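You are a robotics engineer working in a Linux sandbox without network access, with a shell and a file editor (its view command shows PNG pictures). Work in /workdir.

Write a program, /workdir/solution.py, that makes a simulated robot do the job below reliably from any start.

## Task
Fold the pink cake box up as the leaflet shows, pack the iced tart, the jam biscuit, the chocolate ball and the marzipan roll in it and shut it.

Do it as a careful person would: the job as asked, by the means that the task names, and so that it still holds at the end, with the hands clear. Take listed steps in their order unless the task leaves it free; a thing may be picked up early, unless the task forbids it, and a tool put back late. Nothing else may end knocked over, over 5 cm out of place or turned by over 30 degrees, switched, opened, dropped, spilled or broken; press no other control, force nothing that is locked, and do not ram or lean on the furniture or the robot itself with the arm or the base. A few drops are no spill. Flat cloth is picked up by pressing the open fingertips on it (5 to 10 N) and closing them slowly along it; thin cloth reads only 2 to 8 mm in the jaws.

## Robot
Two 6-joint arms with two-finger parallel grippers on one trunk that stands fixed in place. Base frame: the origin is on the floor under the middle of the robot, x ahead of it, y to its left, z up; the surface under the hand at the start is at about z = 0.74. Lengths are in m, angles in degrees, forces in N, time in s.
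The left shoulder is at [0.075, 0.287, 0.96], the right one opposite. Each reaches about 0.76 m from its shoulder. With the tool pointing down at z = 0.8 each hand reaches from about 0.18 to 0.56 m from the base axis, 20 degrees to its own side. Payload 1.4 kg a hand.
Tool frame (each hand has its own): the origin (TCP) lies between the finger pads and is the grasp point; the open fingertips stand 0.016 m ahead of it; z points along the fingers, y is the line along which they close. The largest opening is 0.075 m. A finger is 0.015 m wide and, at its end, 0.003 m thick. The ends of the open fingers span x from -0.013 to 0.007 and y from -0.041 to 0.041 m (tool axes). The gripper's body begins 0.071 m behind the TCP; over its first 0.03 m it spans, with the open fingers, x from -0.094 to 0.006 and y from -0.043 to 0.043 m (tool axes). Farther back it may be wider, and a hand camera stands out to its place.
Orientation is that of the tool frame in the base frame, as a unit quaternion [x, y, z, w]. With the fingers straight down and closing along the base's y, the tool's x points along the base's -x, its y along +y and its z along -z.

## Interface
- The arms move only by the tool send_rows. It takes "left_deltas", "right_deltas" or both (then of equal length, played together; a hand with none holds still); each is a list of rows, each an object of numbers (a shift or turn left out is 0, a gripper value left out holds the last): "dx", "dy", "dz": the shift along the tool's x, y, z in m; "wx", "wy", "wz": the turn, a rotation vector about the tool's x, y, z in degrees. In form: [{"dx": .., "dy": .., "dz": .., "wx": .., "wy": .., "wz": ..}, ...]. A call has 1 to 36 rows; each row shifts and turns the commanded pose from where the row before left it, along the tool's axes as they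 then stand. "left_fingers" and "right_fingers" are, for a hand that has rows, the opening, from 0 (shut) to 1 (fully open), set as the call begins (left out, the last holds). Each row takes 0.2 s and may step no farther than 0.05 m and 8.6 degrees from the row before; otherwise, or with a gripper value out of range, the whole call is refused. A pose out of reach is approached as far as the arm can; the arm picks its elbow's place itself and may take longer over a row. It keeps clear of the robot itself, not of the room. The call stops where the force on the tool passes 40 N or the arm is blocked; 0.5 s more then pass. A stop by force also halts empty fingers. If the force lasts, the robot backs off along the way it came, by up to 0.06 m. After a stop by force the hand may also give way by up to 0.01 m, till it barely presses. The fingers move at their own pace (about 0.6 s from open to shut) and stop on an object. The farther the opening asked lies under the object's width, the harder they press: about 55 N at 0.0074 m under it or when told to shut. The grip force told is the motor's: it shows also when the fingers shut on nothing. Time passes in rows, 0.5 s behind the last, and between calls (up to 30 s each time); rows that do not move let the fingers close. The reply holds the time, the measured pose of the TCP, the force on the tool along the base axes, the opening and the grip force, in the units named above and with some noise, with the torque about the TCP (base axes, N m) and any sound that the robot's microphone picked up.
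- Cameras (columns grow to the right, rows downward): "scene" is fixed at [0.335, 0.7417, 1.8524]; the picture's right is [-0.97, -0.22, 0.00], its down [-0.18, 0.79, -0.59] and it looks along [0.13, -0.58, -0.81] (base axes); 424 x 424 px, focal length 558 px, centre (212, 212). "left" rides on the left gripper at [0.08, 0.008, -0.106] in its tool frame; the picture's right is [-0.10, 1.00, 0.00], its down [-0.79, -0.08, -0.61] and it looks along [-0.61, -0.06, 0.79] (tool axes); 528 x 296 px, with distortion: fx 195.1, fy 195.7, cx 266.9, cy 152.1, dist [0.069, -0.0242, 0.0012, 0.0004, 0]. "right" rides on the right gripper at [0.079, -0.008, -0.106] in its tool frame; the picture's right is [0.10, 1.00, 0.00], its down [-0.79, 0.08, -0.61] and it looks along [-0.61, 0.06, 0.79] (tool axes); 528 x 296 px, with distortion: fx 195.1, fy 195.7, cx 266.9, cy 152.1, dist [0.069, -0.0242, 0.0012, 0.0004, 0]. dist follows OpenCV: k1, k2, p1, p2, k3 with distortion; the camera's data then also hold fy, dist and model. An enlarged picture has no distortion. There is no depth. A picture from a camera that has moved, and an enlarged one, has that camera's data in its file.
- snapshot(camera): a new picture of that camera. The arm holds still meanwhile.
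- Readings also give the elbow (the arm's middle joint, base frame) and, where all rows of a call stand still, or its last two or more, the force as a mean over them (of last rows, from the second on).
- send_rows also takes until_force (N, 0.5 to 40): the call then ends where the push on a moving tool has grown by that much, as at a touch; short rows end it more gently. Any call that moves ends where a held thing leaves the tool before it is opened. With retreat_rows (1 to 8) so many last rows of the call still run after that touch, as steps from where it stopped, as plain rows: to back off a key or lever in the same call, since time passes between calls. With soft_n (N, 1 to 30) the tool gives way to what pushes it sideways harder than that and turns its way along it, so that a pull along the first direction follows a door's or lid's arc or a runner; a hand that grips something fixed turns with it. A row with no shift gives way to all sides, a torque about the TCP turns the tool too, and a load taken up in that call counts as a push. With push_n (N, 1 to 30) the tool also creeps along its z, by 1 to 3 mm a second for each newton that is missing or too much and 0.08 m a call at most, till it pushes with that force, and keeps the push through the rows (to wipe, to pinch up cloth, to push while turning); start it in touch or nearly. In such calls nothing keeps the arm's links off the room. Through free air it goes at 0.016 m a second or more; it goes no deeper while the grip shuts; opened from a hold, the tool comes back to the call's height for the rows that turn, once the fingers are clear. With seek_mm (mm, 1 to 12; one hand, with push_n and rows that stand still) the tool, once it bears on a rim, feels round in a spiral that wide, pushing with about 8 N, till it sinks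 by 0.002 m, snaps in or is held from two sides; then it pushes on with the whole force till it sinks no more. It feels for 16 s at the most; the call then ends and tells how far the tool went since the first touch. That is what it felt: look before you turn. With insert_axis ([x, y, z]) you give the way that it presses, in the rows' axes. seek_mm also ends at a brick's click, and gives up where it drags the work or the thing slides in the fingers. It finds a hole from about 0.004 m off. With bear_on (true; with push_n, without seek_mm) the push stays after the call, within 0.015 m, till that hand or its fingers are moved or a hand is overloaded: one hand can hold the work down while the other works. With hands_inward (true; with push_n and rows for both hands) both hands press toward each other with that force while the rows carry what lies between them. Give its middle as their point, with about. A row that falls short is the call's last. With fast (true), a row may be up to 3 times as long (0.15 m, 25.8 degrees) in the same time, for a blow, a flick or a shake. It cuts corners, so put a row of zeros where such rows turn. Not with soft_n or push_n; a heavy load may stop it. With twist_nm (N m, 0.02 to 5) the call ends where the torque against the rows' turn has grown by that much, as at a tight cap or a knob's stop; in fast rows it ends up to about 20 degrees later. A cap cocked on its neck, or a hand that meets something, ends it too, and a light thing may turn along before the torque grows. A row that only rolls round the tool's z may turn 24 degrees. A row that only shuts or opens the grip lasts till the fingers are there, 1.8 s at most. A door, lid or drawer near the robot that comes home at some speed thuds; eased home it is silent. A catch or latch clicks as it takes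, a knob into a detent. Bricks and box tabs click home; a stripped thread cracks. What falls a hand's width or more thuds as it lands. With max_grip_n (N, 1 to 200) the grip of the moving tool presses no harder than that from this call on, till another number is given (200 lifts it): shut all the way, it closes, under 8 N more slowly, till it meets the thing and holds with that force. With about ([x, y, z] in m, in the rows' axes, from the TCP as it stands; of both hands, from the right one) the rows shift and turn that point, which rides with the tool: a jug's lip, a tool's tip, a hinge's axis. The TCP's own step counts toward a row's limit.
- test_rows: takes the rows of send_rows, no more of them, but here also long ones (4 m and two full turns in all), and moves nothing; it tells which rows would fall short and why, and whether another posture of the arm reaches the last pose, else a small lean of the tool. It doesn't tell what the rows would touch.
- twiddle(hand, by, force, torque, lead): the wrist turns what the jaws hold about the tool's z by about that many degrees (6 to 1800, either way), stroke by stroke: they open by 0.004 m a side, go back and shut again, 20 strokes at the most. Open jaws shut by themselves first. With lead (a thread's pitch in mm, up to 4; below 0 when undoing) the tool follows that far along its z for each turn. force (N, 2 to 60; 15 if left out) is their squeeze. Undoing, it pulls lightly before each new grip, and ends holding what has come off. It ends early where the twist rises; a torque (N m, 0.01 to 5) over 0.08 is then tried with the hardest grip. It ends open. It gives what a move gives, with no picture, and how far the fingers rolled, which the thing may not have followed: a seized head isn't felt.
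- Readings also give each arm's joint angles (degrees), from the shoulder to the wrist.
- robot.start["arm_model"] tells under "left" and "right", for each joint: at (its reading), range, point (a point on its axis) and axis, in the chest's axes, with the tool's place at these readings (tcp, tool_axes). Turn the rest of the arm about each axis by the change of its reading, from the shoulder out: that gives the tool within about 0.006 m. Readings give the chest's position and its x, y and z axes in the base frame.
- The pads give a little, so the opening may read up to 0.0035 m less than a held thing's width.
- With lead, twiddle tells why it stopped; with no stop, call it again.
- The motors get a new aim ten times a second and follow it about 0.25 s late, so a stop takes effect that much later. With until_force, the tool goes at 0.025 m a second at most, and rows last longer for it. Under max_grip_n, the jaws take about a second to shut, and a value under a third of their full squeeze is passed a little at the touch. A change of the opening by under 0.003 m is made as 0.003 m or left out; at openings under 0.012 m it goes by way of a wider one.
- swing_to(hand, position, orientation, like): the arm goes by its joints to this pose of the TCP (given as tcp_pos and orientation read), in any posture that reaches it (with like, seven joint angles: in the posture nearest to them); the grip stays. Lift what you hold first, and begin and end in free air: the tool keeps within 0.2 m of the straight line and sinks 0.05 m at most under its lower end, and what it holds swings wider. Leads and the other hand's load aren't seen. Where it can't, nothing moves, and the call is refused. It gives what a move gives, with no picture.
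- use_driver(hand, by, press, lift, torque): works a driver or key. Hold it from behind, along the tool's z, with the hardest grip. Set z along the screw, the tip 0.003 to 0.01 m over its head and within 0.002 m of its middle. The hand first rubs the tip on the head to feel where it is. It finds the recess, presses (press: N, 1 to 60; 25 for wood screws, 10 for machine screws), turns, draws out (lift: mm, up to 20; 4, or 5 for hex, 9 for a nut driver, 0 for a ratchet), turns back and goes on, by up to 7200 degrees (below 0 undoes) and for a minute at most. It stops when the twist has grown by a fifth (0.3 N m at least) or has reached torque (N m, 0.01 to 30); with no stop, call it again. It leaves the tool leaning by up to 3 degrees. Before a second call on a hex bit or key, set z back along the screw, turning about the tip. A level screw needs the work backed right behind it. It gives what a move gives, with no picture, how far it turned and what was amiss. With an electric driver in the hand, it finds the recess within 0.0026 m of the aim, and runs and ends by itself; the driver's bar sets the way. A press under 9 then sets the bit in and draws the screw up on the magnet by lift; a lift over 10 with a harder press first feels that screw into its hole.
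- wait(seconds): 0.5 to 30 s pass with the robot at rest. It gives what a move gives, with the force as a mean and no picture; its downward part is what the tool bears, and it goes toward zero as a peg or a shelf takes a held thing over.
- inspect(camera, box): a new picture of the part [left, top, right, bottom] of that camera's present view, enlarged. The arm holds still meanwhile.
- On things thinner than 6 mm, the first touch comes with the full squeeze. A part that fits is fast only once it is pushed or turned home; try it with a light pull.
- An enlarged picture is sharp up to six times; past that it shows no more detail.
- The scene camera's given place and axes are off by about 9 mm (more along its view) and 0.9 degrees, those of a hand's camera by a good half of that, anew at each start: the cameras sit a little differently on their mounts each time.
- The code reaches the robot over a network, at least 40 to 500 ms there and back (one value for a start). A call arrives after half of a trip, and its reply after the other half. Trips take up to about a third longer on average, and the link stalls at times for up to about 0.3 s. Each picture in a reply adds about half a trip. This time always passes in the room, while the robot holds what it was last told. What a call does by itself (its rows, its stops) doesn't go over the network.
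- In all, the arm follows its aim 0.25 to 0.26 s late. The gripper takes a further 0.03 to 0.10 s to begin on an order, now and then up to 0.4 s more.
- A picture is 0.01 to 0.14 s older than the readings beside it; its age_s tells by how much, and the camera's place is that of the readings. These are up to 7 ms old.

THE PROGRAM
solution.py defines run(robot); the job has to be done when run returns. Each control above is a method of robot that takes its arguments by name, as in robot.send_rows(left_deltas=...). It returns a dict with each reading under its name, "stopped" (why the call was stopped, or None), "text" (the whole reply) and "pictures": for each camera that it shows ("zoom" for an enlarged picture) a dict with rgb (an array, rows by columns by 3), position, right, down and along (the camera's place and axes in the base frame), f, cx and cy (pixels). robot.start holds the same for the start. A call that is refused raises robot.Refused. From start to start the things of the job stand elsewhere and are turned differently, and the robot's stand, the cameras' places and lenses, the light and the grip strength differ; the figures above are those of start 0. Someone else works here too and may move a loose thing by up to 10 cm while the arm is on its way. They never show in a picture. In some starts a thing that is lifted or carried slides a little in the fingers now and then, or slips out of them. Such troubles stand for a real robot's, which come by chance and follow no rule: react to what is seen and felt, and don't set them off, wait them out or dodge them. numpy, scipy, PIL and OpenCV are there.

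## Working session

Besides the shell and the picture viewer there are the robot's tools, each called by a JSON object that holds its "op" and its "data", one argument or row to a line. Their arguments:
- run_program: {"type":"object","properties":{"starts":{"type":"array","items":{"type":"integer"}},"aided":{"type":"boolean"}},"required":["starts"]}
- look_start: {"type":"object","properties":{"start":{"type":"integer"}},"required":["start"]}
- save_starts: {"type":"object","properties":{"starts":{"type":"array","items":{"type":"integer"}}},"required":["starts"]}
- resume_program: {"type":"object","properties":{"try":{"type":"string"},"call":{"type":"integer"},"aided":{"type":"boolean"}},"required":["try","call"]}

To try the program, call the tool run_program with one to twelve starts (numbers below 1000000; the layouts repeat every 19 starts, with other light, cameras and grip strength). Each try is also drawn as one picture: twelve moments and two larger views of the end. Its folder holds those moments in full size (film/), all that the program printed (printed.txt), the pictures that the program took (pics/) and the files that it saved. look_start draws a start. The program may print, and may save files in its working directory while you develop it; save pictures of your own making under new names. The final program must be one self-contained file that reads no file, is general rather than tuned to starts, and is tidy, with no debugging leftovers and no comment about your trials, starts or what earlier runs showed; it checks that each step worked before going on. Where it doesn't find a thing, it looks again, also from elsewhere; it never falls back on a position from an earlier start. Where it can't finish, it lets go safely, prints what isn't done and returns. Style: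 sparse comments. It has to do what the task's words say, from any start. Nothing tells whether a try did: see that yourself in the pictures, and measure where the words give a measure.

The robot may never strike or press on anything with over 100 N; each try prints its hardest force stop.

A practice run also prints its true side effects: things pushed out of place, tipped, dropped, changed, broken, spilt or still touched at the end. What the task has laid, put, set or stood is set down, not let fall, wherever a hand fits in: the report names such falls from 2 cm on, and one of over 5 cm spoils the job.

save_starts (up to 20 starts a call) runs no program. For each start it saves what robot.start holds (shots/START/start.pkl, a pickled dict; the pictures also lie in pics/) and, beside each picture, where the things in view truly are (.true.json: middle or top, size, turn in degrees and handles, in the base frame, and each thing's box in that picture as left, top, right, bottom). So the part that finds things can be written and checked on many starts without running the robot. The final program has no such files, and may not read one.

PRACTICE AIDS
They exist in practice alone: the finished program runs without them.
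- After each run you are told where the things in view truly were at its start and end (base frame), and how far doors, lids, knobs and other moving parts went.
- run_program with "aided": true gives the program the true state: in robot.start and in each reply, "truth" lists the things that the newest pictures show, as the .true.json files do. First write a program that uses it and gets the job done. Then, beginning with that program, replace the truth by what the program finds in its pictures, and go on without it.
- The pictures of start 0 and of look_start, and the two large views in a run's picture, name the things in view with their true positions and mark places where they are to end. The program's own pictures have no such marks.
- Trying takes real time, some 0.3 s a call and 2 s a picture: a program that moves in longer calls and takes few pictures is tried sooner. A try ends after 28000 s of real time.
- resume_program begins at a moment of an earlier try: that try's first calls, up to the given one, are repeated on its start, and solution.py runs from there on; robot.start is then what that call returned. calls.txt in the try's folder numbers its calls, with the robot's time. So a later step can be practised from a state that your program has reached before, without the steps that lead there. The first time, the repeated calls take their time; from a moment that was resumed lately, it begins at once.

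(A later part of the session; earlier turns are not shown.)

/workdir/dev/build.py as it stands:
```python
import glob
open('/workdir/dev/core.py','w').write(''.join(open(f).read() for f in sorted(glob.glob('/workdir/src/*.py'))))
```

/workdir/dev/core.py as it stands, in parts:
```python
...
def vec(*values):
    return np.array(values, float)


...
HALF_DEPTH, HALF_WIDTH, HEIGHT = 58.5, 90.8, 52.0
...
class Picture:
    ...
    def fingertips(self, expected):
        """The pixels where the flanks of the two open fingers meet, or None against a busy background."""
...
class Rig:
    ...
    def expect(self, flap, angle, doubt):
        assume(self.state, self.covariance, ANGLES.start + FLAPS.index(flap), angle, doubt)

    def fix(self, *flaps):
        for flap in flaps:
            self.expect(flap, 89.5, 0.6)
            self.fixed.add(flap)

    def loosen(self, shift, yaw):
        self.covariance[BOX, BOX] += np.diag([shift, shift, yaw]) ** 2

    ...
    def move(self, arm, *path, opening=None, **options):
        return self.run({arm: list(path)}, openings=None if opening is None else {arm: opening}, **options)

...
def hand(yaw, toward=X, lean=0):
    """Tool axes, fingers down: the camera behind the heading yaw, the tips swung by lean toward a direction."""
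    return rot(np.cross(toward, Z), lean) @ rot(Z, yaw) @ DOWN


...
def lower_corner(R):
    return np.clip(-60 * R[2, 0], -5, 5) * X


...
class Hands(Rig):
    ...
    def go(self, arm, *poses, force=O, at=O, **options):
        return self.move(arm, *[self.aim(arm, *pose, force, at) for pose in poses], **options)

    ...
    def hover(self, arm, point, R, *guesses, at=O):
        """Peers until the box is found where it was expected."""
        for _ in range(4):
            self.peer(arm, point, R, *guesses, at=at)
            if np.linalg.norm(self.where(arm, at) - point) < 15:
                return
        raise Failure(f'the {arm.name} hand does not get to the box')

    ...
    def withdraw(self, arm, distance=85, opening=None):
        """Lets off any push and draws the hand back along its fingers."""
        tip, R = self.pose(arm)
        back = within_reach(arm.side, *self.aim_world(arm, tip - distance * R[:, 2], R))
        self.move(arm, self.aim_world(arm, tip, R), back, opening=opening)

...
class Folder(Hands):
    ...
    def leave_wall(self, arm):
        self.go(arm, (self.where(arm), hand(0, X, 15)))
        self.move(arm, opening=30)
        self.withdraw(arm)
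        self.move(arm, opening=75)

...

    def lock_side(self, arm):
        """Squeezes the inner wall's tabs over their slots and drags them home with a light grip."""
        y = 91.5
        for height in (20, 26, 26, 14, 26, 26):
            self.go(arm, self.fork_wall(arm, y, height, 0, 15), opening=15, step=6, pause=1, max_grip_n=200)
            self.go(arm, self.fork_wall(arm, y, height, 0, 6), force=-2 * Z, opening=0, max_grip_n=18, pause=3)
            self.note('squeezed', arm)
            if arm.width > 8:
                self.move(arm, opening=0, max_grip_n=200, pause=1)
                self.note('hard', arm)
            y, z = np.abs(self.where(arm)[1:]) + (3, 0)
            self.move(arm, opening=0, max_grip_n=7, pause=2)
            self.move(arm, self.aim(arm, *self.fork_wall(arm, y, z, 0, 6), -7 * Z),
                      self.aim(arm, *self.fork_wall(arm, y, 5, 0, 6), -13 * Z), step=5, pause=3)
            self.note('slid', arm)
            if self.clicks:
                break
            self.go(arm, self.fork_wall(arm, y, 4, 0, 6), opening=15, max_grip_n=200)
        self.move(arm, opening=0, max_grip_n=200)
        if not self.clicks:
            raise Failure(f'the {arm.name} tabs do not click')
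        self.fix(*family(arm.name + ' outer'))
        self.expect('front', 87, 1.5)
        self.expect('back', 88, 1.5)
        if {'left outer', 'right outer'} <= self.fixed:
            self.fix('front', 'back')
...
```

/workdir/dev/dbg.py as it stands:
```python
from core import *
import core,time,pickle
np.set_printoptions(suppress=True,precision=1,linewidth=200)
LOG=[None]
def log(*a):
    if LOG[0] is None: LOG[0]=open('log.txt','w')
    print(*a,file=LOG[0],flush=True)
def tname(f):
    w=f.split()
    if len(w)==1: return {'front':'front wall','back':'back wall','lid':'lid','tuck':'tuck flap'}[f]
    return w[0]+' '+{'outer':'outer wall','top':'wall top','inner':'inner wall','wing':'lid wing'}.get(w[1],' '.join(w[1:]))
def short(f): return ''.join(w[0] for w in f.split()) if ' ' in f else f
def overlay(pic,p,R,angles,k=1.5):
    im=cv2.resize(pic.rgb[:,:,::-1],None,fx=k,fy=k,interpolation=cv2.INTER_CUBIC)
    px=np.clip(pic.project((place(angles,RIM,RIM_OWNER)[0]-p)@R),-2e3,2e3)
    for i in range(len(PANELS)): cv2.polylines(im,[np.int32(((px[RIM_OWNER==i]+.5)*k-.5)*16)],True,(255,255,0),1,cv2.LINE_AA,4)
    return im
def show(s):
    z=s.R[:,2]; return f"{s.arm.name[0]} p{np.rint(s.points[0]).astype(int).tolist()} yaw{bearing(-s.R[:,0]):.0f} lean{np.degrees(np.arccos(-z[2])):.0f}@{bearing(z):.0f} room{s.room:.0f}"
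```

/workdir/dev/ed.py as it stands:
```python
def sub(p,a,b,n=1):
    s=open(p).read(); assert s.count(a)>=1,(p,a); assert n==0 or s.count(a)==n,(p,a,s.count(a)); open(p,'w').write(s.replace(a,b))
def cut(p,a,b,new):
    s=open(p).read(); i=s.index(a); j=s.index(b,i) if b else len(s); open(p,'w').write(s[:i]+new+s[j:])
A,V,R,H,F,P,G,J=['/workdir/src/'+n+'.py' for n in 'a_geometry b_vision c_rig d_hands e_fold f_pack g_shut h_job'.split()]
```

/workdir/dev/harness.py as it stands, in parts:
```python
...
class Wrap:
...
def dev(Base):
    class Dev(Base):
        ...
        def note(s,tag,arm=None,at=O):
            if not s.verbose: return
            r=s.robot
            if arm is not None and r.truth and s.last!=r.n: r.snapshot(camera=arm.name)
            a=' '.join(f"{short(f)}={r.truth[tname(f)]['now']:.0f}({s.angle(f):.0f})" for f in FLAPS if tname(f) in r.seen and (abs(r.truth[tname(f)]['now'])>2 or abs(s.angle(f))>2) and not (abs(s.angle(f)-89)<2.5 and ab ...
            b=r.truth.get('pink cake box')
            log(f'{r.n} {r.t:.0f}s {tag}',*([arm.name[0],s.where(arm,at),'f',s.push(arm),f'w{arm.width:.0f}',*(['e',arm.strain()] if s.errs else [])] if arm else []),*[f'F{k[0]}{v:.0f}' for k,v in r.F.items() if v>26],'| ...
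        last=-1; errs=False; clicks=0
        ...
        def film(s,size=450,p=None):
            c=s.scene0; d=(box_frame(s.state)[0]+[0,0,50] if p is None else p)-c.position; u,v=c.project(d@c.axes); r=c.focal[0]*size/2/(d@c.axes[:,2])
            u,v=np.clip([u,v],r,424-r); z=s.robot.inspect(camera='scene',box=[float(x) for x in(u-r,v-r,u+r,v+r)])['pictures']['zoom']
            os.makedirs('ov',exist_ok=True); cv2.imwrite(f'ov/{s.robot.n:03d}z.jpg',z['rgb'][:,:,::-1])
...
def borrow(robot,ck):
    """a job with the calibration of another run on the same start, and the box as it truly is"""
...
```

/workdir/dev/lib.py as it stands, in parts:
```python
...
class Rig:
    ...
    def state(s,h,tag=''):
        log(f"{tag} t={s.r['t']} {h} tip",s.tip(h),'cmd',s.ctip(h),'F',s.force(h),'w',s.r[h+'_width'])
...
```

{"op": "resume_program", "data": {
  "try": "101_start2865",
  "call": 215,
  "aided": true
}}

```text
start 2865: the program ran to its end; ended at 599 s after 135 calls; force stops 2, the hardest at 40 N; side effects: cakebox is still touched; cakebox right side is still touched; cakebox right inner is still touched; picture: runs/102_start2865/film.png
truly, at the start (base frame, m): pink cake box middle [0.35, 0.167, 0.741], turned -110.0 degrees; iced tart middle [0.341, -0.169, 0.756], turned -36.0 degrees; pink cake box inside top [0.354, 0.166, 0.742], turned -110.0 degrees; jam biscuit middle [0.419, -0.226, 0.756], turned -36.0 degrees; chocolate ball middle [0.271, -0.266, 0.759], turned -36.0 degrees; marzipan roll middle [0.348, -0.323, 0.756], turned -30.0 degrees; pink cake box right outer wall middle [0.311, 0.057, 0.741], turned to -0.0 degrees (shut 90.0, open 0.0); pink cake box right wall top middle [0.302, 0.03, 0.741], turned to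 0.0 degrees (shut 90.0, open 0.0); pink cake box right inner wall middle [0.292, 0.004, 0.741], turned to 0.0 degrees (shut 90.0, open 0.0); pink cake box right back ear middle [0.39, 0.032, 0.741], turned to 0.0 degrees (shut 90.0, open 0.0); pink cake box right front ear middle [0.234, 0.087, 0.741], turned to -0.0 degrees (shut 90.0, open 0.0); pink cake box back wall middle [0.43, 0.139, 0.741], turned to -0.0 degrees (shut 90.0, open 0.0); pink cake box front wall middle [0.271, 0.195, 0.741], turned to 0.0 degrees (shut 90.0, open 0.0); cake sheet middle [0.345, -0.246, 0.744], turned -36.0 degrees; pink cake box right lid wing middle [0.477, 0.014, 0.741], turned to 0.0 degrees (shut 90.0, open 0.0); pink cake box lid middle [0.509, 0.111, 0.741], turned to -0.0 degrees (shut 90.0, open 0.0)
truly, at the end (base frame, m): pink cake box middle [0.372, 0.228, 0.741], turned -84.0 degrees; pink cake box inside top [0.376, 0.228, 0.742], turned -84.0 degrees; jam biscuit middle [0.419, -0.226, 0.756], turned -36.0 degrees; marzipan roll middle [0.348, -0.323, 0.756], turned -30.0 degrees; pink cake box right outer wall middle [0.382, 0.137, 0.767], turned to 90.0 degrees (shut 90.0, open 0.0); pink cake box right inner wall middle [0.382, 0.142, 0.768], turned to 92.8 degrees (shut 90.0, open 0.0); pink cake box right front ear middle [0.348, 0.136, 0.767], turned to 89.6 degrees (shut 90.0, open 0.0); pink cake box right wall top middle [0.382, 0.14, 0.793], turned to 87.8 degrees (shut 90.0, open 0.0); pink cake box left front ear middle [0.328, 0.312, 0.767], turned to 87.9 degrees (shut 90.0, open 0.0); pink cake box front wall middle [0.313, 0.221, 0.767], turned to 87.1 degrees (shut 90.0, open 0.0); pink cake box left back ear middle [0.394, 0.321, 0.766],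 turned to 85.9 degrees (shut 90.0, open 0.0); pink cake box left outer wall middle [0.359, 0.344, 0.742], turned to 0.5 degrees (shut 90.0, open 0.0); pink cake box back wall middle [0.43, 0.234, 0.767], turned to 91.5 degrees (shut 90.0, open 0.0); pink cake box left wall top middle [0.356, 0.372, 0.742], turned to -0.0 degrees (shut 90.0, open 0.0); pink cake box left lid wing middle [0.447, 0.334, 0.847], turned to 35.6 degrees (shut 90.0, open 0.0); pink cake box right lid wing middle [0.478, 0.137, 0.839], turned to 0.7 degrees (shut 90.0, open 0.0)
truly, parts that move: pink cake box right outer wall turns from 90 (shut) to 0 (open) degrees: -0 at the start, -0 to 90.5 on the way, 90 at the end; pink cake box right wall top turns from 90 (shut) to 0 (open) degrees: 0 at the start, -0.4 to 100.1 on the way, 87.8 at the end; pink cake box right inner wall turns from 90 (shut) to 0 (open) degrees: 0 at the start, -0.4 to 106 on the way, 92.8 at the end; pink cake box right back ear turns from 90 (shut) to 0 (open) degrees: 0 at the start, -8.6 to 145.6 on the way, 89.6 at the end; pink cake box right front ear turns from 90 (shut) to 0 (open) degrees: -0 at the start, -9 to 144.8 on the way, 89.6 at the end; pink cake box back wall turns from 90 (shut) to 0 (open) degrees: -0 at the start, -0.2 to 141.8 on the way, 91.5 at the end; pink cake box front wall turns from 90 (shut) to 0 (open) degrees: 0 at the start, 0 to 145.1 on the way, 87.1 at the end; pink cake box right lid wing turns from 90 (shut) to 0 (open) degrees: 0 at the start, 0 to 1 on the way, 0.7 at the end
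```

```bash
cd /workdir && cat > lk.sh <<'EOF'
awk '/ear gripped/{p=1} /ck fold_right_side/{p=0} p' runs/$1/log.txt | grep -v "behind\|115 r\|180 r" | sed -e 's/lw=[0-9()]* //; s/(70)//g' | cut -c1-170
EOF
chmod +x lk.sh; ./lk.sh 102_start2865
```

```text
296 517s ear gripped l [40.8 85.4 34.7] f [-0.4  0.1  1.3] w1 | front=86(86) back=62(63) ro=45(44) ri=2(9) rfe=85(85) | [369 227   4]  [369 225   2]
299 524s ear down l [29.4 86.  28.1] f [ 0.2 -0.2 -0.9] w1 | front=86(86) back=85(87) ro=45(44) ri=2(9) rfe=85(85) | [374 226   6] tilt1 [369 225   2]
  look#301 r ok=True shift 14 n169 sp0.003 bare0.01 su8 0.1s
315 547s stroked r [ -6.2 -70.4  22.2] f [-0.4 -1.1 -1.5] w26 | back=85(85) lbe=97(91) ro=90 rt=99 ri=53 | [359 237  -2]  [373 218   5]
317 550s upright l [24.9 92.4 23.3] f [ 1.8  0.2 -6.1] w1 | back=92(85) lbe=99(91) ro=89 rt=100 ri=51 | [358 235  -2]  [373 218   5]
320 553s squeezed r [ -5.3 -76.3  21.1] f [-1.  -2.7  0.1] w15 | back=92(85) lbe=99(91) ro=89 rt=97 ri=68 | [358 236  -2]  [373 218   5]
322 555s hard r [ -0.8 -81.   21.7] f [-1.4 -2.3  0.1] w6 | back=92(85) lbe=96(91) ro=90 rt=74 ri=106 | [362 232   1]  [373 218   5]
325 561s slid r [ -3.5 -81.    2.5] f [ -0.9   0.1 -11.1] w7 | back=92(85) lbe=96(91) ro=90 rt=82 ri=99 | [362 231   1]  [373 218   5]
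329 566s squeezed r [ -6.3 -81.   21.4] f [-1.4 -1.5  1.1] w6 | back=92(85) lbe=94(91) ro=90 rt=83 ri=98 | [364 231   3]  [373 218   5]
332 572s slid r [ -7.  -81.3  17. ] f [  0.8   1.1 -15.5] w6 | back=92(85) lbe=94(91) ro=90 rt=84 ri=97 | [364 231   3]  [373 218   5]
  # 333 ['stopped in row 2 (right hand): the force on the tool passed its limit at 40 N (the readings are from after the stop); the commanded pose is now the measured one
337 578s squeezed r [-12.1 -82.9  16.1] f [-1.  -1.3  2. ] w6 | back=92(85) lbe=94(91) ro=90 rt=86 ri=95 | [368 230   4]  [373 218   5]
340 584s slid r [-11.1 -84.1  11.8] f [  1.1   1.3 -15.1] w6 | back=92(85) lbe=93(91) ro=90 rt=87 ri=94 | [368 230   4]  [373 218   5]
  # 341 ['heard: click, click', 'stopped in row 2 (right hand): the force on the tool passed its limit at 40 N (the readings are from after the stop); the commanded pose 
345 590s squeezed r [-11.  -86.6   3.5] f [-0.8 -0.9  1.7] w6 | back=92(85) ro=90 rt=88 ri=93 | [372 228   6]  [373 218   5]
348 596s slid r [-13.2 -87.8  -3. ] f [ -0.1  -0.2 -10.5] w6 | back=92(85) ro=90 rt=88 ri=93 | [372 228   6]  [373 218   5]
```

```bash
cd /workdir && python3 - <<'EOF'
import sys; sys.path.insert(0,'dev')
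from ed import *
sub('dev/harness.py',"f'w{arm.width:.0f}'","f'w{arm.width:.1f}/{getattr(arm,\"squeeze\",0):.0f}'")
sub(F,"""            self.move(arm, opening=0, max_grip_n=7, pause=2)
""","""            self.move(arm, opening=0, max_grip_n=7, pause=2)
            self.note('eased', arm)
""")
EOF
python3 dev/build.py
```

```text
(no output)
```

{"op": "resume_program", "data": {
  "try": "101_start2865",
  "call": 215,
  "aided": true
}}

```text
start 2865: the program ran to its end; ended at 734 s after 221 calls; force stops 2, the hardest at 40 N; side effects: cakebox right side is still touched; cakebox right inner is still touched; picture: runs/103_start2865/film.png
truly, at the start (base frame, m): pink cake box middle [0.35, 0.167, 0.741], turned -110.0 degrees; iced tart middle [0.341, -0.169, 0.756], turned -36.0 degrees; pink cake box inside top [0.354, 0.166, 0.742], turned -110.0 degrees; jam biscuit middle [0.419, -0.226, 0.756], turned -36.0 degrees; chocolate ball middle [0.271, -0.266, 0.759], turned -36.0 degrees; marzipan roll middle [0.348, -0.323, 0.756], turned -30.0 degrees; pink cake box right outer wall middle [0.311, 0.057, 0.741], turned to -0.0 degrees (shut 90.0, open 0.0); pink cake box right wall top middle [0.302, 0.03, 0.741], turned to 0.0 degrees (shut 90.0, open 0.0); pink cake box right inner wall middle [0.292, 0.004, 0.741], turned to 0.0 degrees (shut 90.0, open 0.0); pink cake box right back ear middle [0.39, 0.032, 0.741], turned to 0.0 degrees (shut 90.0, open 0.0); pink cake box right front ear middle [0.234, 0.087, 0.741], turned to -0.0 degrees (shut 90.0, open 0.0); pink cake box back wall middle [0.43, 0.139, 0.741], turned to -0.0 degrees (shut 90.0, open 0.0); pink cake box front wall middle [0.271, 0.195, 0.741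], turned to 0.0 degrees (shut 90.0, open 0.0); cake sheet middle [0.345, -0.246, 0.744], turned -36.0 degrees; pink cake box right lid wing middle [0.477, 0.014, 0.741], turned to 0.0 degrees (shut 90.0, open 0.0); pink cake box lid middle [0.509, 0.111, 0.741], turned to -0.0 degrees (shut 90.0, open 0.0)
truly, at the end (base frame, m): pink cake box middle [0.373, 0.226, 0.741], turned -80.0 degrees; iced tart middle [0.341, -0.169, 0.756], turned -36.0 degrees; pink cake box inside top [0.377, 0.227, 0.742], turned -80.0 degrees; jam biscuit middle [0.419, -0.226, 0.756], turned -36.0 degrees; marzipan roll middle [0.348, -0.323, 0.756], turned -30.0 degrees; pink cake box right wall top middle [0.389, 0.139, 0.793], turned to 88.1 degrees (shut 90.0, open 0.0); pink cake box right inner wall middle [0.388, 0.141, 0.768], turned to 92.4 degrees (shut 90.0, open 0.0); pink cake box right outer wall middle [0.389, 0.136, 0.767], turned to 89.8 degrees (shut 90.0, open 0.0); pink cake box right front ear middle [0.355, 0.133, 0.767], turned to 89.5 degrees (shut 90.0, open 0.0); pink cake box left front ear middle [0.323, 0.308, 0.767], turned to 87.7 degrees (shut 90.0, open 0.0); pink cake box front wall middle [0.314, 0.215, 0.767], turned to 87.5 degrees (shut 90.0, open 0.0); pink cake box left back ear middle [0.388, 0.32, 0.765], turned to 85.8 degrees (shut 90.0, open 0.0); pink cake box left outer wall middle [0.352, 0.341, 0.741], turned to 0.4 degrees (shut 90.0, open 0.0); pink cake box back wall middle [0.43, 0.236, 0.767], turned to 91.5 degrees (shut 90.0, open 0.0); pink cake box left wall top middle [0.346, 0.369, 0.741], turned to -0.0 degrees (shut 90.0, open 0.0); pink cake box right lid wing middle [0.485, 0.143, 0.839], turned to 0.6 degrees (shut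 90.0, open 0.0)
truly, parts that move: pink cake box right outer wall turns from 90 (shut) to 0 (open) degrees: -0 at the start, -0 to 90.5 on the way, 89.8 at the end; pink cake box right wall top turns from 90 (shut) to 0 (open) degrees: 0 at the start, -0.6 to 100.7 on the way, 88.1 at the end; pink cake box right inner wall turns from 90 (shut) to 0 (open) degrees: 0 at the start, -0.5 to 106.9 on the way, 92.4 at the end; pink cake box right back ear turns from 90 (shut) to 0 (open) degrees: 0 at the start, -1 to 146.8 on the way, 89.5 at the end; pink cake box right front ear turns from 90 (shut) to 0 (open) degrees: -0 at the start, -1 to 146.6 on the way, 89.5 at the end; pink cake box back wall turns from 90 (shut) to 0 (open) degrees: -0 at the start, -0 to 91.7 on the way, 91.5 at the end; pink cake box front wall turns from 90 (shut) to 0 (open) degrees: 0 at the start, 0 to 91.7 on the way, 87.5 at the end; pink cake box right lid wing turns from 90 (shut) to 0 (open) degrees: 0 at the start, 0 to 0.9 on the way, 0.6 at the end
Once more, as the right tabs do not click.
```

```bash
cd /workdir && ./lk.sh 103_start2865
```

```text
296 517s ear gripped l [38.5 85.7 32.6] f [-0.1  0.3  2.1] w1.0/53 | front=86(86) back=62(63) ro=44(44) ri=2(9) rfe=86(85) | [370 226   5]  [369 225   2]
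299 524s ear down l [26.  86.  23.5] f [ 0.3  0.1 -0.4] w1.0/53 | front=86(86) back=86(87) ro=44(44) ri=2(9) rfe=86(85) | [373 226   6] tilt1 [369 225   2]
  look#301 r ok=True shift 15 n182 sp0.004 bare0.01 su7 0.1s
315 546s stroked r [ -7.3 -72.3  18.3] f [-0.8 -1.6 -0. ] w26.2/1 | back=86(85) lbe=96(88) ro=90 rt=101 ri=56 | [360 235  -1]  [372 218   5]
317 549s upright l [23.7 93.8 20.4] f [ 2.5  0.1 -7.1] w1.0/53 | back=92(85) lbe=98(88) ro=90 rt=101 ri=56 | [360 235  -1] tilt1 [372 218   5]
320 552s squeezed r [ -5.8 -76.   17.7] f [-1.3 -3.2  1.2] w15.7/15 | back=92(85) lbe=98(88) ro=89 rt=92 ri=73 | [360 235  -1] tilt1 [372 218   5]
322 554s hard r [ -2.5 -79.7  18.2] f [-1.7 -3.   1.4] w6.7/22 | back=92(85) lbe=96(88) ro=90 rt=73 ri=107 | [362 234   1]  [372 218   5]
324 555s eased r [ -2.5 -79.8  18.2] f [-1.7 -3.1  1.4] w6.7/22 | back=92(85) lbe=96(88) ro=90 rt=74 ri=107 | [362 234   1]  [372 218   5]
326 560s slid r [ -4.4 -78.3  14. ] f [  0.5   0.7 -14.5] w6.4/19 | back=92(85) lbe=96(88) ro=90 rt=75 ri=105 | [362 234   2]  [372 218   5]
330 565s squeezed r [ -8.  -79.7  19.8] f [-0.5 -1.   0.4] w6.1/23 | back=92(85) lbe=95(88) ro=90 rt=74 ri=106 | [363 233   3]  [372 218   5]
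332 566s eased r [ -7.9 -79.7  19.8] f [-0.4 -1.   0.4] w6.1/22 | back=92(85) lbe=95(88) ro=90 rt=74 ri=106 | [363 233   3]  [372 218   5]
334 571s slid r [ -8.9 -79.6  15.6] f [  1.    1.  -15.4] w6.1/22 | back=92(85) lbe=95(88) ro=90 rt=75 ri=106 | [363 233   3]  [372 218   5]
  # 335 ['stopped in row 3 (right hand): the force on the tool passed its limit at 40 N (the readings are from after the stop); the commanded pose is now the measured one
339 578s squeezed r [-12.  -84.9  18.3] f [-0.4 -0.3  0.5] w6.1/17 | back=92(85) ro=90 rt=74 ri=106 | [372 230   7]  [372 218   5]
341 579s eased r [-12.  -84.9  18. ] f [-0.7 -0.6  1. ] w6.4/7 | back=92(85) ro=90 rt=74 ri=106 | [372 230   7]  [372 218   5]
343 584s slid r [-13.2 -85.5  -2.7] f [  0.1  -0.2 -10.8] w6.4/7 | back=92(85) ro=90 rt=75 ri=105 | [372 230   7]  [372 218   5]
347 589s squeezed r [ -9.6 -85.7   6.5] f [-0.9 -1.2  1.2] w6.1/18 | back=92(85) ro=90 rt=74 ri=106 | [372 229   7]  [372 218   5]
349 590s eased r [ -9.4 -85.9   6.7] f [-0.5 -0.7  0.4] w6.4/7 | back=92(85) ro=90 rt=74 ri=106 | [372 229   7]  [372 218   5]
351 595s slid r [-11.7 -87.1  -2.6] f [ -0.5  -0.6 -10. ] w6.4/7 | back=92(85) ro=90 rt=75 ri=105 | [372 229   7]  [372 218   5]
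355 600s squeezed r [ -9.4 -86.2  20.7] f [-0.3 -0.6 -0.1] w6.1/17 | back=92(85) ro=90 rt=77 ri=103 | [372 228   7]  [372 218   5]
357 602s eased r [ -9.5 -85.9  20.5] f [-0.6 -1.   0.4] w6.4/7 | back=92(85) ro=90 rt=77 ri=103 | [372 228   7]  [372 218   5]
359 607s slid r [-10.8 -87.2  -2.4] f [ -0.4  -0.3 -10.3] w6.4/6 | back=92(85) ro=90 rt=84 ri=97 | [372 228   7]  [372 218   5]
363 612s squeezed r [-10.5 -86.7  20.7] f [-0.1 -0.4 -0.4] w6.1/24 | back=92(85) ro=90 rt=84 ri=96 | [373 228   7]  [372 218   5]
365 613s eased r [-10.5 -86.7  20.5] f [-0.1 -0.4 -0.3] w6.1/24 | back=92(85) ro=90 rt=84 ri=96 | [373 228   7]  [372 218   5]
367 618s slid r [-11.7 -87.   15.9] f [  1.4   1.5 -16.3] w6.1/24 | back=92(85) ro=90 rt=85 ri=96 | [373 228   7]  [372 218   5]
  # 368 ['stopped in row 2 (right hand): the force on the tool passed its limit at 40 N (the readings are from after the stop); the commanded pose is now the measured one
RETRY 370 Failure('the right tabs do not click') ['fold_right_side', 'lock_side']
381 638s found l [-28.4 -38.  204. ] f [0. 0. 0.] w74.9/0 | front=86(87) back=91(92) lid=-41(-43) ro=90(93) rt=85(15) ri=94(-4) | [374 226   7]  [377 216   6]
  look#384 l ok=True shift 4 n93 sp0.000 bare0.12 su12 0.0s rt=85(15)
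392 667s stood r [-66.2 -50.5  31.3] f [2.1 0.8 0.4] w0.0/36 | front=92(86) back=84(92) lbe=86(88) ro=90(92) rt=85(15) ri=94(-4) | [374 226   7]  [373 218   6]
  look#396 l ok=True shift 2 n139 sp0.004 bare0.08 su11 0.9s rt=85(12) ri=94(-4)
400 681s ear gripped l [29.7 88.1 27. ] f [-0.9  0.1  1.2] w1.0/53 | front=91(86) back=84(86) lid=-41(-43) rt=85(12) ri=94(-4) | [376 224   8]  [375 219   5]
403 688s ear down l [25.1 89.5 27.9] f [ 0.9 -0.1 -2. ] w1.0/54 | front=91(86) back=85(87) lid=-41(-43) rt=85(12) ri=94(-4) | [375 223  10]  [375 219   5]
  look#405 r ok=True shift 9 n162 sp0.008 bare0.01 su4 0.0s rt=85(12) ri=94(-3)
417 707s stroked r [-13.6 -78.7  15.6] f [-0.  -0.1 -0.7] w25.6/0 | ro=90 rt=85 ri=94 | [375 225   9] tilt1 [374 215   8]
419 710s upright l [26.6 93.1 24.8] f [ 2.1  0.1 -7.1] w1.0/53 | back=92(85) ro=90 rt=85 ri=94 | [375 226  10] tilt1 [374 215   8]
422 714s squeezed r [-12.5 -85.8  18.2] f [-0.2 -1.1 -0.5] w6.1/18 | back=92(85) ro=90 rt=85 ri=95 | [375 225  10] tilt1 [374 215   8]
424 715s eased r [-12.8 -86.   18.6] f [ 0.1 -0.8 -1. ] w6.4/7 | back=92(85) ro=90 rt=85 ri=95 | [375 225  10] tilt1 [374 215   8]
426 720s slid r [-13.8 -85.4   1.6] f [  0.1  -0.2 -11.5] w6.4/7 | back=92(85) ro=90 rt=88 ri=93 | [373 226  11]  [374 215   8]
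430 725s squeezed r [ -9.7 -84.7  27.1] f [-0.  -0.5 -1.7] w6.1/22 | back=92(85) ro=90 rt=88 ri=93 | [373 226  10]  [374 215   8]
432 726s eased r [ -9.7 -84.7  27.1] f [-0.  -0.5 -1.7] w6.1/22 | back=92(85) ro=90 rt=88 ri=93 | [373 226  10]  [374 215   8]
  # 433 ['heard: click, click']
434 731s slid r [-11.1 -84.7  22.4] f [  1.5   1.6 -17.5] w6.1/23 | back=92(85) ro=90 rt=88 ri=92 | [373 226  10]  [374 215   8]
```

```bash
cd /workdir && python3 - <<'EOF'
import sys; sys.path.insert(0,'dev')
from ed import *
sub(F,"""    def lock_side(self, arm):
""",'''    def press_side(self, arm):
        """Presses on the wall's top with both fingertips."""
        R = hand(-80 * arm.side, -arm.side * Y, 12)
        on_top = lambda height: (vec(-5, 87 * arm.side, HEIGHT + height) - R @ lower_corner(R), R)
        self.leave_wall(arm)
        for part, angle in (('outer', 89), ('top', 82), ('inner', 98)):
            self.expect(f'{arm.name} {part}', angle, 2)
        self.loosen(7, 4)
        self.note('left', arm)
        self.hover(arm, *on_top(55))
        self.note('hover', arm)
        self.go(arm, on_top(10), step=15)
        self.go(arm, on_top(1), step=5)
        self.go(arm, on_top(1), force=-15 * Z, step=6, pause=3)
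        self.note('pressed', arm)
        self.withdraw(arm)

    def lock_side(self, arm):
''')
EOF
python3 dev/build.py; cat > solution.py <<'EOF'
import sys; sys.path.insert(0,'/workdir/dev')
from harness import *
@guard
def run(robot):
    g=borrow(robot,'/workdir/runs/101_start2865/ck_fold_left_ears.pkl'); g.step='x'; a=g.right
    g.state[:2]+=(0,-6); g.fix('right front ear','right back ear')
    g.note('start',a)
    g.press_side(a)
    g.note('end',a); g.film()
EOF

```

```text
(no output)
```

{"op": "resume_program", "data": {
  "try": "101_start2865",
  "call": 333,
  "aided": true
}}

```text
start 2865: the program ran to its end; ended at 601 s after 18 calls; force stops 0; side effects: cakebox left back ear is still touched; picture: runs/104_start2865/film.png
truly, at the start (base frame, m): pink cake box middle [0.35, 0.167, 0.741], turned -110.0 degrees; iced tart middle [0.341, -0.169, 0.756], turned -36.0 degrees; pink cake box inside top [0.354, 0.166, 0.742], turned -110.0 degrees; jam biscuit middle [0.419, -0.226, 0.756], turned -36.0 degrees; chocolate ball middle [0.271, -0.266, 0.759], turned -36.0 degrees; marzipan roll middle [0.348, -0.323, 0.756], turned -30.0 degrees; pink cake box right outer wall middle [0.311, 0.057, 0.741], turned to -0.0 degrees (shut 90.0, open 0.0); pink cake box right wall top middle [0.302, 0.03, 0.741], turned to 0.0 degrees (shut 90.0, open 0.0); pink cake box right inner wall middle [0.292, 0.004, 0.741], turned to 0.0 degrees (shut 90.0, open 0.0); pink cake box right back ear middle [0.39, 0.032, 0.741], turned to 0.0 degrees (shut 90.0, open 0.0); pink cake box right front ear middle [0.234, 0.087, 0.741], turned to -0.0 degrees (shut 90.0, open 0.0); pink cake box back wall middle [0.43, 0.139, 0.741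], turned to -0.0 degrees (shut 90.0, open 0.0); pink cake box front wall middle [0.271, 0.195, 0.741], turned to 0.0 degrees (shut 90.0, open 0.0); cake sheet middle [0.345, -0.246, 0.744], turned -36.0 degrees; pink cake box right lid wing middle [0.477, 0.014, 0.741], turned to 0.0 degrees (shut 90.0, open 0.0); pink cake box lid middle [0.509, 0.111, 0.741], turned to -0.0 degrees (shut 90.0, open 0.0)
truly, at the end (base frame, m): pink cake box middle [0.375, 0.225, 0.742], turned -81.0 degrees; iced tart middle [0.341, -0.169, 0.756], turned -36.0 degrees; pink cake box inside top [0.379, 0.226, 0.743], turned -81.0 degrees; jam biscuit middle [0.419, -0.226, 0.756], turned -36.0 degrees; pink cake box left back ear middle [0.396, 0.32, 0.769], turned to 85.2 degrees (shut 90.0, open 0.0); pink cake box left outer wall middle [0.356, 0.34, 0.741], turned to 0.9 degrees (shut 90.0, open 0.0); pink cake box left front ear middle [0.326, 0.308, 0.767], turned to 87.6 degrees (shut 90.0, open 0.0); pink cake box left wall top middle [0.351, 0.368, 0.742], turned to 0.0 degrees (shut 90.0, open 0.0); pink cake box right inner wall middle [0.391, 0.128, 0.796], turned to 63.4 degrees (shut 90.0, open 0.0); pink cake box right wall top middle [0.395, 0.104, 0.785], turned to 45.3 degrees (shut 90.0, open 0.0); pink cake box left inner wall middle [0.346, 0.396, 0.742], turned to -0.0 degrees (shut 90.0, open 0.0); pink cake box right front ear middle [0.355, 0.13, 0.768], turned to 85.5 degrees (shut 90.0, open 0.0); pink cake box left lid wing middle [0.46, 0.339, 0.841], turned to 35.5 degrees (shut 90.0, open 0.0); pink cake box right outer wall middle [0.392, 0.119, 0.763], turned to 51.3 degrees (shut 90.0, open 0.0); pink cake box back wall middle [0.436, 0.235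, 0.768], turned to 82.7 degrees (shut 90.0, open 0.0); pink cake box right back ear middle [0.425, 0.142, 0.77], turned to 85.7 degrees (shut 90.0, open 0.0)
truly, parts that move: pink cake box right outer wall turns from 90 (shut) to 0 (open) degrees: -0 at the start, -0 to 90.5 on the way, 51.3 at the end; pink cake box right wall top turns from 90 (shut) to 0 (open) degrees: 0 at the start, -0.5 to 85.4 on the way, 45.3 at the end; pink cake box right inner wall turns from 90 (shut) to 0 (open) degrees: 0 at the start, -0.5 to 107.1 on the way, 63.4 at the end; pink cake box right back ear turns from 90 (shut) to 0 (open) degrees: 0 at the start, -1 to 145.4 on the way, 85.7 at the end; pink cake box right front ear turns from 90 (shut) to 0 (open) degrees: -0 at the start, -1 to 145.2 on the way, 85.5 at the end; pink cake box back wall turns from 90 (shut) to 0 (open) degrees: -0 at the start, -0 to 89.6 on the way, 82.7 at the end; pink cake box front wall turns from 90 (shut) to 0 (open) degrees: 0 at the start, 0 to 91.7 on the way, 86.4 at the end; pink cake box right lid wing turns from 90 (shut) to 0 (open) degrees: 0 at the start, 0 to 0.9 on the way, 0.8 at the end
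```

```bash
cd /workdir && cut -c1-200 runs/104_start2865/log.txt
```

```text
5 581s start r [ -4.8 -84.6  -1.1] f [0. 0. 0.] w6.1/7 | back=83(83) lw=36(36) rt=74(74) ri=107(107) | [367 232   5]  [367 226   5]
10 587s left r [ -43.  -109.2   28.8] f [2.3 2.4 9.7] w74.9/1 | back=88(83) lo=4(0) lbe=102(90) lw=36(36) rt=74(82) ri=105(98) | [347 235  -9] tilt6 [367 226   5]
  look#12 r ok=True shift 13 n122 sp0.027 bare0.00 su19 1.0s ro=51(89) rt=45(82) ri=63(98)
  look#14 r ok=True shift 4 n129 sp0.007 bare0.05 su24 0.1s ro=51(89) rt=45(82) ri=63(98)
  look#16 r ok=True shift 1 n135 sp0.007 bare0.05 su6 0.1s ro=51(89) rt=45(82) ri=63(98)
  look#18 r ok=True shift 1 n141 sp0.007 bare0.06 su3 0.1s ro=51(90) rt=45(82) ri=63(98)
Traceback (most recent call last):
  File "/workdir/dev/harness.py", line 86, in run
    try: f(robot)
         ~^^^^^^^
  File "solution.py", line 8, in run
    g.press_side(a)
    ~~~~~~~~~~~~^^^
  File "/workdir/dev/core.py", line 1396, in press_side
    self.hover(arm, *on_top(55))
    ~~~~~~~~~~^^^^^^^^^^^^^^^^^^
  File "/workdir/dev/core.py", line 910, in hover
    raise Failure(f'the {arm.name} hand does not get to the box')
core.Failure: the right hand does not get to the box
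```

```bash
cd /workdir && tail -3 runs/103_start2865/calls.txt; cat > solution.py <<'EOF'
import sys; sys.path.insert(0,'/workdir/dev')
from harness import *
@guard
def run(robot):
    def f(o,m,n):
        r=robot.send_rows(right_deltas=[{'dx':0.0}]*n,right_fingers=o/75,max_grip_n=m)
        return f"{r['right_width']*1e3:.1f}/{r['right_gripper_force']:.0f}"
    for m1,m2 in ((18,7),(20,7),(25,7),(200,7),(7,7),(10,10),(12,7)):
        out=[]
        for k in range(5):
            f(15+k*0.7,200,2); out.append(f(0,m1,4)+'>'+f(0,m2,3))
        log(m1,m2,*out)
    out=[]
    for k in range(8):
        f(15+k*0.7,200,2); out.append(f(0,18,4)+'>'+f(5.2,200,3))
    log('pos',*out)
EOF
```

```text
434 731.5 s snapshot
435 732.5 s send_rows
436 734.2 s send_rows
```

{"op": "resume_program", "data": {
  "try": "102_start2865",
  "call": 345,
  "aided": true
}}

```text
start 2865: the program ran to its end; ended at 786 s after 129 calls; force stops 2, the hardest at 40 N; side effects: cakebox is still touched; cakebox left back ear is still touched; cakebox right side is still touched; cakebox right inner is still touched; picture: runs/105_start2865/film.png
truly, at the start (base frame, m): pink cake box middle [0.35, 0.167, 0.741], turned -110.0 degrees; iced tart middle [0.341, -0.169, 0.756], turned -36.0 degrees; pink cake box inside top [0.354, 0.166, 0.742], turned -110.0 degrees; jam biscuit middle [0.419, -0.226, 0.756], turned -36.0 degrees; chocolate ball middle [0.271, -0.266, 0.759], turned -36.0 degrees; marzipan roll middle [0.348, -0.323, 0.756], turned -30.0 degrees; pink cake box right outer wall middle [0.311, 0.057, 0.741], turned to -0.0 degrees (shut 90.0, open 0.0); pink cake box right wall top middle [0.302, 0.03, 0.741], turned to 0.0 degrees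 (shut 90.0, open 0.0); pink cake box right inner wall middle [0.292, 0.004, 0.741], turned to 0.0 degrees (shut 90.0, open 0.0); pink cake box right back ear middle [0.39, 0.032, 0.741], turned to 0.0 degrees (shut 90.0, open 0.0); pink cake box right front ear middle [0.234, 0.087, 0.741], turned to -0.0 degrees (shut 90.0, open 0.0); pink cake box back wall middle [0.43, 0.139, 0.741], turned to -0.0 degrees (shut 90.0, open 0.0); pink cake box front wall middle [0.271, 0.195, 0.741], turned to 0.0 degrees (shut 90.0, open 0.0); cake sheet middle [0.345, -0.246, 0.744], turned -36.0 degrees; pink cake box right lid wing middle [0.477, 0.014, 0.741], turned to 0.0 degrees (shut 90.0, open 0.0); pink cake box lid middle [0.509, 0.111, 0.741], turned to -0.0 degrees (shut 90.0, open 0.0)
truly, at the end (base frame, m): pink cake box middle [0.375, 0.222, 0.742], turned -83.0 degrees; iced tart middle [0.341, -0.169, 0.756], turned -36.0 degrees; pink cake box inside top [0.379, 0.222, 0.743], turned -83.0 degrees; jam biscuit middle [0.419, -0.226, 0.756], turned -36.0 degrees; pink cake box right front ear middle [0.352, 0.13, 0.768], turned to 89.6 degrees (shut 90.0, open 0.0); pink cake box left back ear middle [0.396, 0.314, 0.765], turned to 89.7 degrees (shut 90.0, open 0.0); pink cake box right outer wall middle [0.386, 0.132, 0.769], turned to 90.1 degrees (shut 90.0, open 0.0); pink cake box right inner wall middle [0.386, 0.137, 0.77], turned to 98.9 degrees (shut 90.0, open 0.0); pink cake box right wall top middle [0.386, 0.135, 0.795], turned to 81.5 degrees (shut 90.0, open 0.0); pink cake box left outer wall middle [0.36, 0.338, 0.741], turned to 1.0 degrees (shut 90.0, open 0.0); pink cake box right back ear middle [0.418, 0.138, 0.767], turned to 89.6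 degrees (shut 90.0, open 0.0); pink cake box left front ear middle [0.33, 0.307, 0.766], turned to 87.7 degrees (shut 90.0, open 0.0); pink cake box left wall top middle [0.356, 0.366, 0.741], turned to -0.0 degrees (shut 90.0, open 0.0); pink cake box left inner wall middle [0.353, 0.394, 0.741], turned to -0.0 degrees (shut 90.0, open 0.0); pink cake box front wall middle [0.316, 0.215, 0.768], turned to 88.0 degrees (shut 90.0, open 0.0); pink cake box back wall middle [0.432, 0.229, 0.768], turned to 91.5 degrees (shut 90.0, open 0.0)
truly, parts that move: pink cake box right outer wall turns from 90 (shut) to 0 (open) degrees: -0 at the start, -0 to 90.5 on the way, 90.1 at the end; pink cake box right wall top turns from 90 (shut) to 0 (open) degrees: 0 at the start, -0.4 to 100.1 on the way, 81.5 at the end; pink cake box right inner wall turns from 90 (shut) to 0 (open) degrees: 0 at the start, -0.4 to 106 on the way, 98.9 at the end; pink cake box right back ear turns from 90 (shut) to 0 (open) degrees: 0 at the start, -1 to 145.6 on the way, 89.6 at the end; pink cake box right front ear turns from 90 (shut) to 0 (open) degrees: -0 at the start, -1 to 144.8 on the way, 89.6 at the end; pink cake box back wall turns from 90 (shut) to 0 (open) degrees: -0 at the start, -0 to 91.6 on the way, 91.5 at the end; pink cake box front wall turns from 90 (shut) to 0 (open) degrees: 0 at the start, 0 to 91.7 on the way, 88 at the end; pink cake box right lid wing turns from 90 (shut) to 0 (open) degrees: 0 at the start, 0 to 0.9 on the way, 0.8 at the end
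```

```bash
cd /workdir && cut -c1-250 runs/105_start2865/log.txt
```

```text
18 7 6.1/23>6.4/7 6.1/18>6.4/6 6.1/17>6.4/7 6.1/18>6.4/7 6.1/17>6.4/7
20 7 6.1/21>6.4/7 6.1/23>6.4/7 6.1/22>6.4/7 5.8/23>6.4/8 6.1/22>6.4/7
25 7 5.8/28>6.4/8 5.8/25>6.4/8 5.8/27>6.4/8 6.1/25>6.4/7 5.8/24>6.4/8
200 7 5.8/53>6.4/9 5.8/53>6.4/9 5.8/53>6.4/9 5.8/53>6.4/9 5.8/53>6.4/9
7 7 6.4/8>6.4/8 6.4/7>6.4/7 6.4/7>6.4/6 6.4/9>6.4/10 6.4/10>6.4/10
10 10 6.1/12>6.1/13 6.1/12>6.1/12 6.4/10>6.4/10 6.1/13>6.1/13 6.1/12>6.1/12
12 7 6.1/12>6.4/6 6.4/10>6.4/9 6.4/8>6.4/8 6.1/13>6.4/6 6.1/13>6.4/6
pos 6.1/17>6.4/6 6.1/17>6.4/8 6.1/18>6.4/7 6.1/17>6.4/7 6.1/17>6.4/7 6.1/16>6.4/7 6.1/18>6.4/6 6.1/18>6.4/7
```

```bash
cd /workdir && cat > solution.py <<'EOF'
import sys; sys.path.insert(0,'/workdir/dev')
from harness import *
@guard
def run(robot):
    def f(o,m,n):
        r=robot.send_rows(right_deltas=[{'dx':0.0}]*n,right_fingers=o/75,max_grip_n=m)
        log(o,m,n,f"{r['t']:.1f} {r['right_width']*1e3:.1f}/{r['right_gripper_force']:.0f}")
    log(robot.start['t'],robot.start['right_width'],robot.start['right_gripper_force'])
    f(0,7,3); f(0,7,3); f(0,6,3); f(0,3,3); f(0,200,3); f(0,7,3); f(0,200,3); f(0,7,3)
EOF
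sed -n 326,334p runs/103_start2865/calls.txt
```

```text
326 559.9 s snapshot
327 561.5 s send_rows
328 563.2 s send_rows
329 564.6 s send_rows
330 564.8 s snapshot
331 566.1 s send_rows
332 566.3 s snapshot
333 571.1 s send_rows
334 571.2 s snapshot
```

{"op": "resume_program", "data": {
  "try": "103_start2865",
  "call": 329,
  "aided": true
}}

```text
start 2865: the program ran to its end; ended at 575 s after 8 calls; force stops 0; side effects: cakebox left back ear is still touched; cakebox right side is still touched; cakebox right inner is still touched; picture: runs/106_start2865/film.png
truly, at the start (base frame, m): pink cake box middle [0.35, 0.167, 0.741], turned -110.0 degrees; iced tart middle [0.341, -0.169, 0.756], turned -36.0 degrees; pink cake box inside top [0.354, 0.166, 0.742], turned -110.0 degrees; jam biscuit middle [0.419, -0.226, 0.756], turned -36.0 degrees; chocolate ball middle [0.271, -0.266, 0.759], turned -36.0 degrees; marzipan roll middle [0.348, -0.323, 0.756], turned -30.0 degrees; pink cake box right outer wall middle [0.311, 0.057, 0.741], turned to -0.0 degrees (shut 90.0, open 0.0); pink cake box right wall top middle [0.302, 0.03, 0.741], turned to 0.0 degrees (shut 90.0, open 0.0); pink cake box right inner wall middle [0.292, 0.004, 0.741], turned to 0.0 degrees (shut 90.0, open 0.0); pink cake box right back ear middle [0.39, 0.032, 0.741], turned to 0.0 degrees (shut 90.0, open 0.0); pink cake box right front ear middle [0.234, 0.087, 0.741], turned to -0.0 degrees (shut 90.0, open 0.0); pink cake box back wall middle [0.43, 0.139, 0.741], turned to -0.0 degrees (shut 90.0, open 0.0); pink cake box front wall middle [0.271, 0.195, 0.741], turned to 0.0 degrees (shut 90.0, open 0.0); cake sheet middle [0.345, -0.246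, 0.744], turned -36.0 degrees; pink cake box right lid wing middle [0.477, 0.014, 0.741], turned to 0.0 degrees (shut 90.0, open 0.0); pink cake box lid middle [0.509, 0.111, 0.741], turned to -0.0 degrees (shut 90.0, open 0.0)
truly, at the end (base frame, m): pink cake box middle [0.364, 0.233, 0.741], turned -87.0 degrees; iced tart middle [0.341, -0.169, 0.756], turned -36.0 degrees; pink cake box inside top [0.368, 0.233, 0.742], turned -87.0 degrees; jam biscuit middle [0.419, -0.226, 0.756], turned -36.0 degrees; pink cake box right inner wall middle [0.368, 0.147, 0.769], turned to 106.2 degrees (shut 90.0, open 0.0); pink cake box right outer wall middle [0.368, 0.142, 0.767], turned to 89.7 degrees (shut 90.0, open 0.0); pink cake box right wall top middle [0.368, 0.145, 0.794], turned to 74.2 degrees (shut 90.0, open 0.0); pink cake box left back ear middle [0.391, 0.321, 0.765], turned to 94.7 degrees (shut 90.0, open 0.0); pink cake box right back ear middle [0.4, 0.146, 0.765], turned to 89.6 degrees (shut 90.0, open 0.0); pink cake box right front ear middle [0.333, 0.143, 0.767], turned to 89.5 degrees (shut 90.0, open 0.0); pink cake box left outer wall middle [0.358, 0.35, 0.741], turned to 0.6 degrees (shut 90.0, open 0.0); pink cake box left front ear middle [0.324, 0.321, 0.767], turned to 87.9 degrees (shut 90.0, open 0.0); pink cake box left wall top middle [0.356, 0.378, 0.742], turned to -0.0 degrees (shut 90.0, open 0.0); pink cake box back wall middle [0.421, 0.236, 0.767], turned to 91.6 degrees (shut 90.0, open 0.0); pink cake box left inner wall middle [0.355, 0.406, 0.742], turned to -0.0 degrees (shut 90.0, open 0.0); pink cake box left lid wing middle [0.445, 0.336, 0.846], turned to 35.6 degrees (shut 90.0, open 0.0)
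truly, parts that move: pink cake box right outer wall turns from 90 (shut) to 0 (open) degrees: -0 at the start, -0 to 90.5 on the way, 89.7 at the end; pink cake box right wall top turns from 90 (shut) to 0 (open) degrees: 0 at the start, -0.6 to 100.7 on the way, 74.2 at the end; pink cake box right inner wall turns from 90 (shut) to 0 (open) degrees: 0 at the start, -0.5 to 106.9 on the way, 106.2 at the end; pink cake box right back ear turns from 90 (shut) to 0 (open) degrees: 0 at the start, -1 to 146.8 on the way, 89.6 at the end; pink cake box right front ear turns from 90 (shut) to 0 (open) degrees: -0 at the start, -1 to 146.6 on the way, 89.5 at the end; pink cake box back wall turns from 90 (shut) to 0 (open) degrees: -0 at the start, -0 to 91.6 on the way, 91.6 at the end; pink cake box front wall turns from 90 (shut) to 0 (open) degrees: 0 at the start, 0 to 91.7 on the way, 86.4 at the end; pink cake box right lid wing turns from 90 (shut) to 0 (open) degrees: 0 at the start, 0 to 0.9 on the way, 0.8 at the end
```

```bash
cd /workdir && cut -c1-250 runs/106_start2865/log.txt
```

```text
564.6 0.0061 22.9
0 7 3 565.9 6.1/23
0 7 3 567.2 6.1/23
0 6 3 568.4 6.1/23
0 3 3 569.7 6.1/22
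0 200 3 571.0 6.1/22
0 7 3 572.3 6.1/22
0 200 3 573.5 6.1/22
0 7 3 574.8 6.1/22
```

```bash
cd /workdir && cat > solution.py <<'EOF'
import sys; sys.path.insert(0,'/workdir/dev')
from harness import *
@guard
def run(robot):
    def f(o,m,n,mv=0):
        r=robot.send_rows(right_deltas=[{'dx':mv}]+[{'dx':0.0}]*(n-1),right_fingers=o/75,max_grip_n=m)
        return f"{r['right_width']*1e3:.1f}/{r['right_gripper_force']:.0f}"
    log('pos',f(5.2,200,3),f(5.2,200,3))
    log('reopen',f(9.5,7,2),f(0,7,4))
    for mv in (0,0.001):
        for m in (18,24):
            out=[]
            for k in range(6):
                f(15+k*0.7,200,2); out.append(f(0,m,4,mv*(-1)**k)+'>'+f(0,7,3))
            log(mv,m,*out)
EOF
```

```text
(no output)
```

{"op": "resume_program", "data": {
  "try": "103_start2865",
  "call": 329,
  "aided": true
}}

```text
start 2865: the program ran to its end; ended at 677 s after 76 calls; force stops 0; side effects: cakebox left back ear is still touched; cakebox right side is still touched; cakebox right inner is still touched; picture: runs/107_start2865/film.png
truly, at the start (base frame, m): pink cake box middle [0.35, 0.167, 0.741], turned -110.0 degrees; iced tart middle [0.341, -0.169, 0.756], turned -36.0 degrees; pink cake box inside top [0.354, 0.166, 0.742], turned -110.0 degrees; jam biscuit middle [0.419, -0.226, 0.756], turned -36.0 degrees; chocolate ball middle [0.271, -0.266, 0.759], turned -36.0 degrees; marzipan roll middle [0.348, -0.323, 0.756], turned -30.0 degrees; pink cake box right outer wall middle [0.311, 0.057, 0.741], turned to -0.0 degrees (shut 90.0, open 0.0); pink cake box right wall top middle [0.302, 0.03, 0.741], turned to 0.0 degrees (shut 90.0, open 0.0); pink cake box right inner wall middle [0.292, 0.004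, 0.741], turned to 0.0 degrees (shut 90.0, open 0.0); pink cake box right back ear middle [0.39, 0.032, 0.741], turned to 0.0 degrees (shut 90.0, open 0.0); pink cake box right front ear middle [0.234, 0.087, 0.741], turned to -0.0 degrees (shut 90.0, open 0.0); pink cake box back wall middle [0.43, 0.139, 0.741], turned to -0.0 degrees (shut 90.0, open 0.0); pink cake box front wall middle [0.271, 0.195, 0.741], turned to 0.0 degrees (shut 90.0, open 0.0); cake sheet middle [0.345, -0.246, 0.744], turned -36.0 degrees; pink cake box right lid wing middle [0.477, 0.014, 0.741], turned to 0.0 degrees (shut 90.0, open 0.0); pink cake box lid middle [0.509, 0.111, 0.741], turned to -0.0 degrees (shut 90.0, open 0.0)
truly, at the end (base frame, m): pink cake box middle [0.37, 0.229, 0.742], turned -84.0 degrees; iced tart middle [0.341, -0.169, 0.756], turned -36.0 degrees; pink cake box inside top [0.374, 0.229, 0.743], turned -84.0 degrees; jam biscuit middle [0.419, -0.226, 0.756], turned -36.0 degrees; pink cake box right inner wall middle [0.38, 0.143, 0.771], turned to 106.7 degrees (shut 90.0, open 0.0); pink cake box right outer wall middle [0.381, 0.139, 0.769], turned to 89.8 degrees (shut 90.0, open 0.0); pink cake box left back ear middle [0.393, 0.32, 0.765], turned to 91.2 degrees (shut 90.0, open 0.0); pink cake box right front ear middle [0.346, 0.137, 0.769], turned to 89.5 degrees (shut 90.0, open 0.0); pink cake box right wall top middle [0.38, 0.141, 0.796], turned to 73.5 degrees (shut 90.0, open 0.0); pink cake box left outer wall middle [0.357, 0.345, 0.741], turned to 0.8 degrees (shut 90.0, open 0.0); pink cake box left front ear middle [0.326, 0.314, 0.767], turned to 87.7 degrees (shut 90.0, open 0.0); pink cake box left wall top middle [0.354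, 0.373, 0.741], turned to -0.0 degrees (shut 90.0, open 0.0); pink cake box left inner wall middle [0.351, 0.401, 0.741], turned to -0.0 degrees (shut 90.0, open 0.0); pink cake box back wall middle [0.428, 0.236, 0.768], turned to 91.6 degrees (shut 90.0, open 0.0); pink cake box front wall middle [0.31, 0.222, 0.768], turned to 85.8 degrees (shut 90.0, open 0.0); pink cake box left lid wing middle [0.445, 0.337, 0.846], turned to 35.5 degrees (shut 90.0, open 0.0)
truly, parts that move: pink cake box right outer wall turns from 90 (shut) to 0 (open) degrees: -0 at the start, -0 to 89.8 on the way, 89.8 at the end; pink cake box right wall top turns from 90 (shut) to 0 (open) degrees: 0 at the start, 0 to 74.6 on the way, 73.5 at the end; pink cake box right inner wall turns from 90 (shut) to 0 (open) degrees: 0 at the start, 0 to 106.8 on the way, 106.7 at the end; pink cake box right back ear turns from 90 (shut) to 0 (open) degrees: 0 at the start, 0 to 0 on the way, 0 at the end; pink cake box right front ear turns from 90 (shut) to 0 (open) degrees: -0 at the start, -0 to 89.5 on the way, 89.5 at the end; pink cake box back wall turns from 90 (shut) to 0 (open) degrees: -0 at the start, -0 to 91.6 on the way, 91.6 at the end; pink cake box front wall turns from 90 (shut) to 0 (open) degrees: 0 at the start, 0 to 85.9 on the way, 85.8 at the end; pink cake box right lid wing turns from 90 (shut) to 0 (open) degrees: 0 at the start, 0 to 0 on the way, 0 at the end
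```

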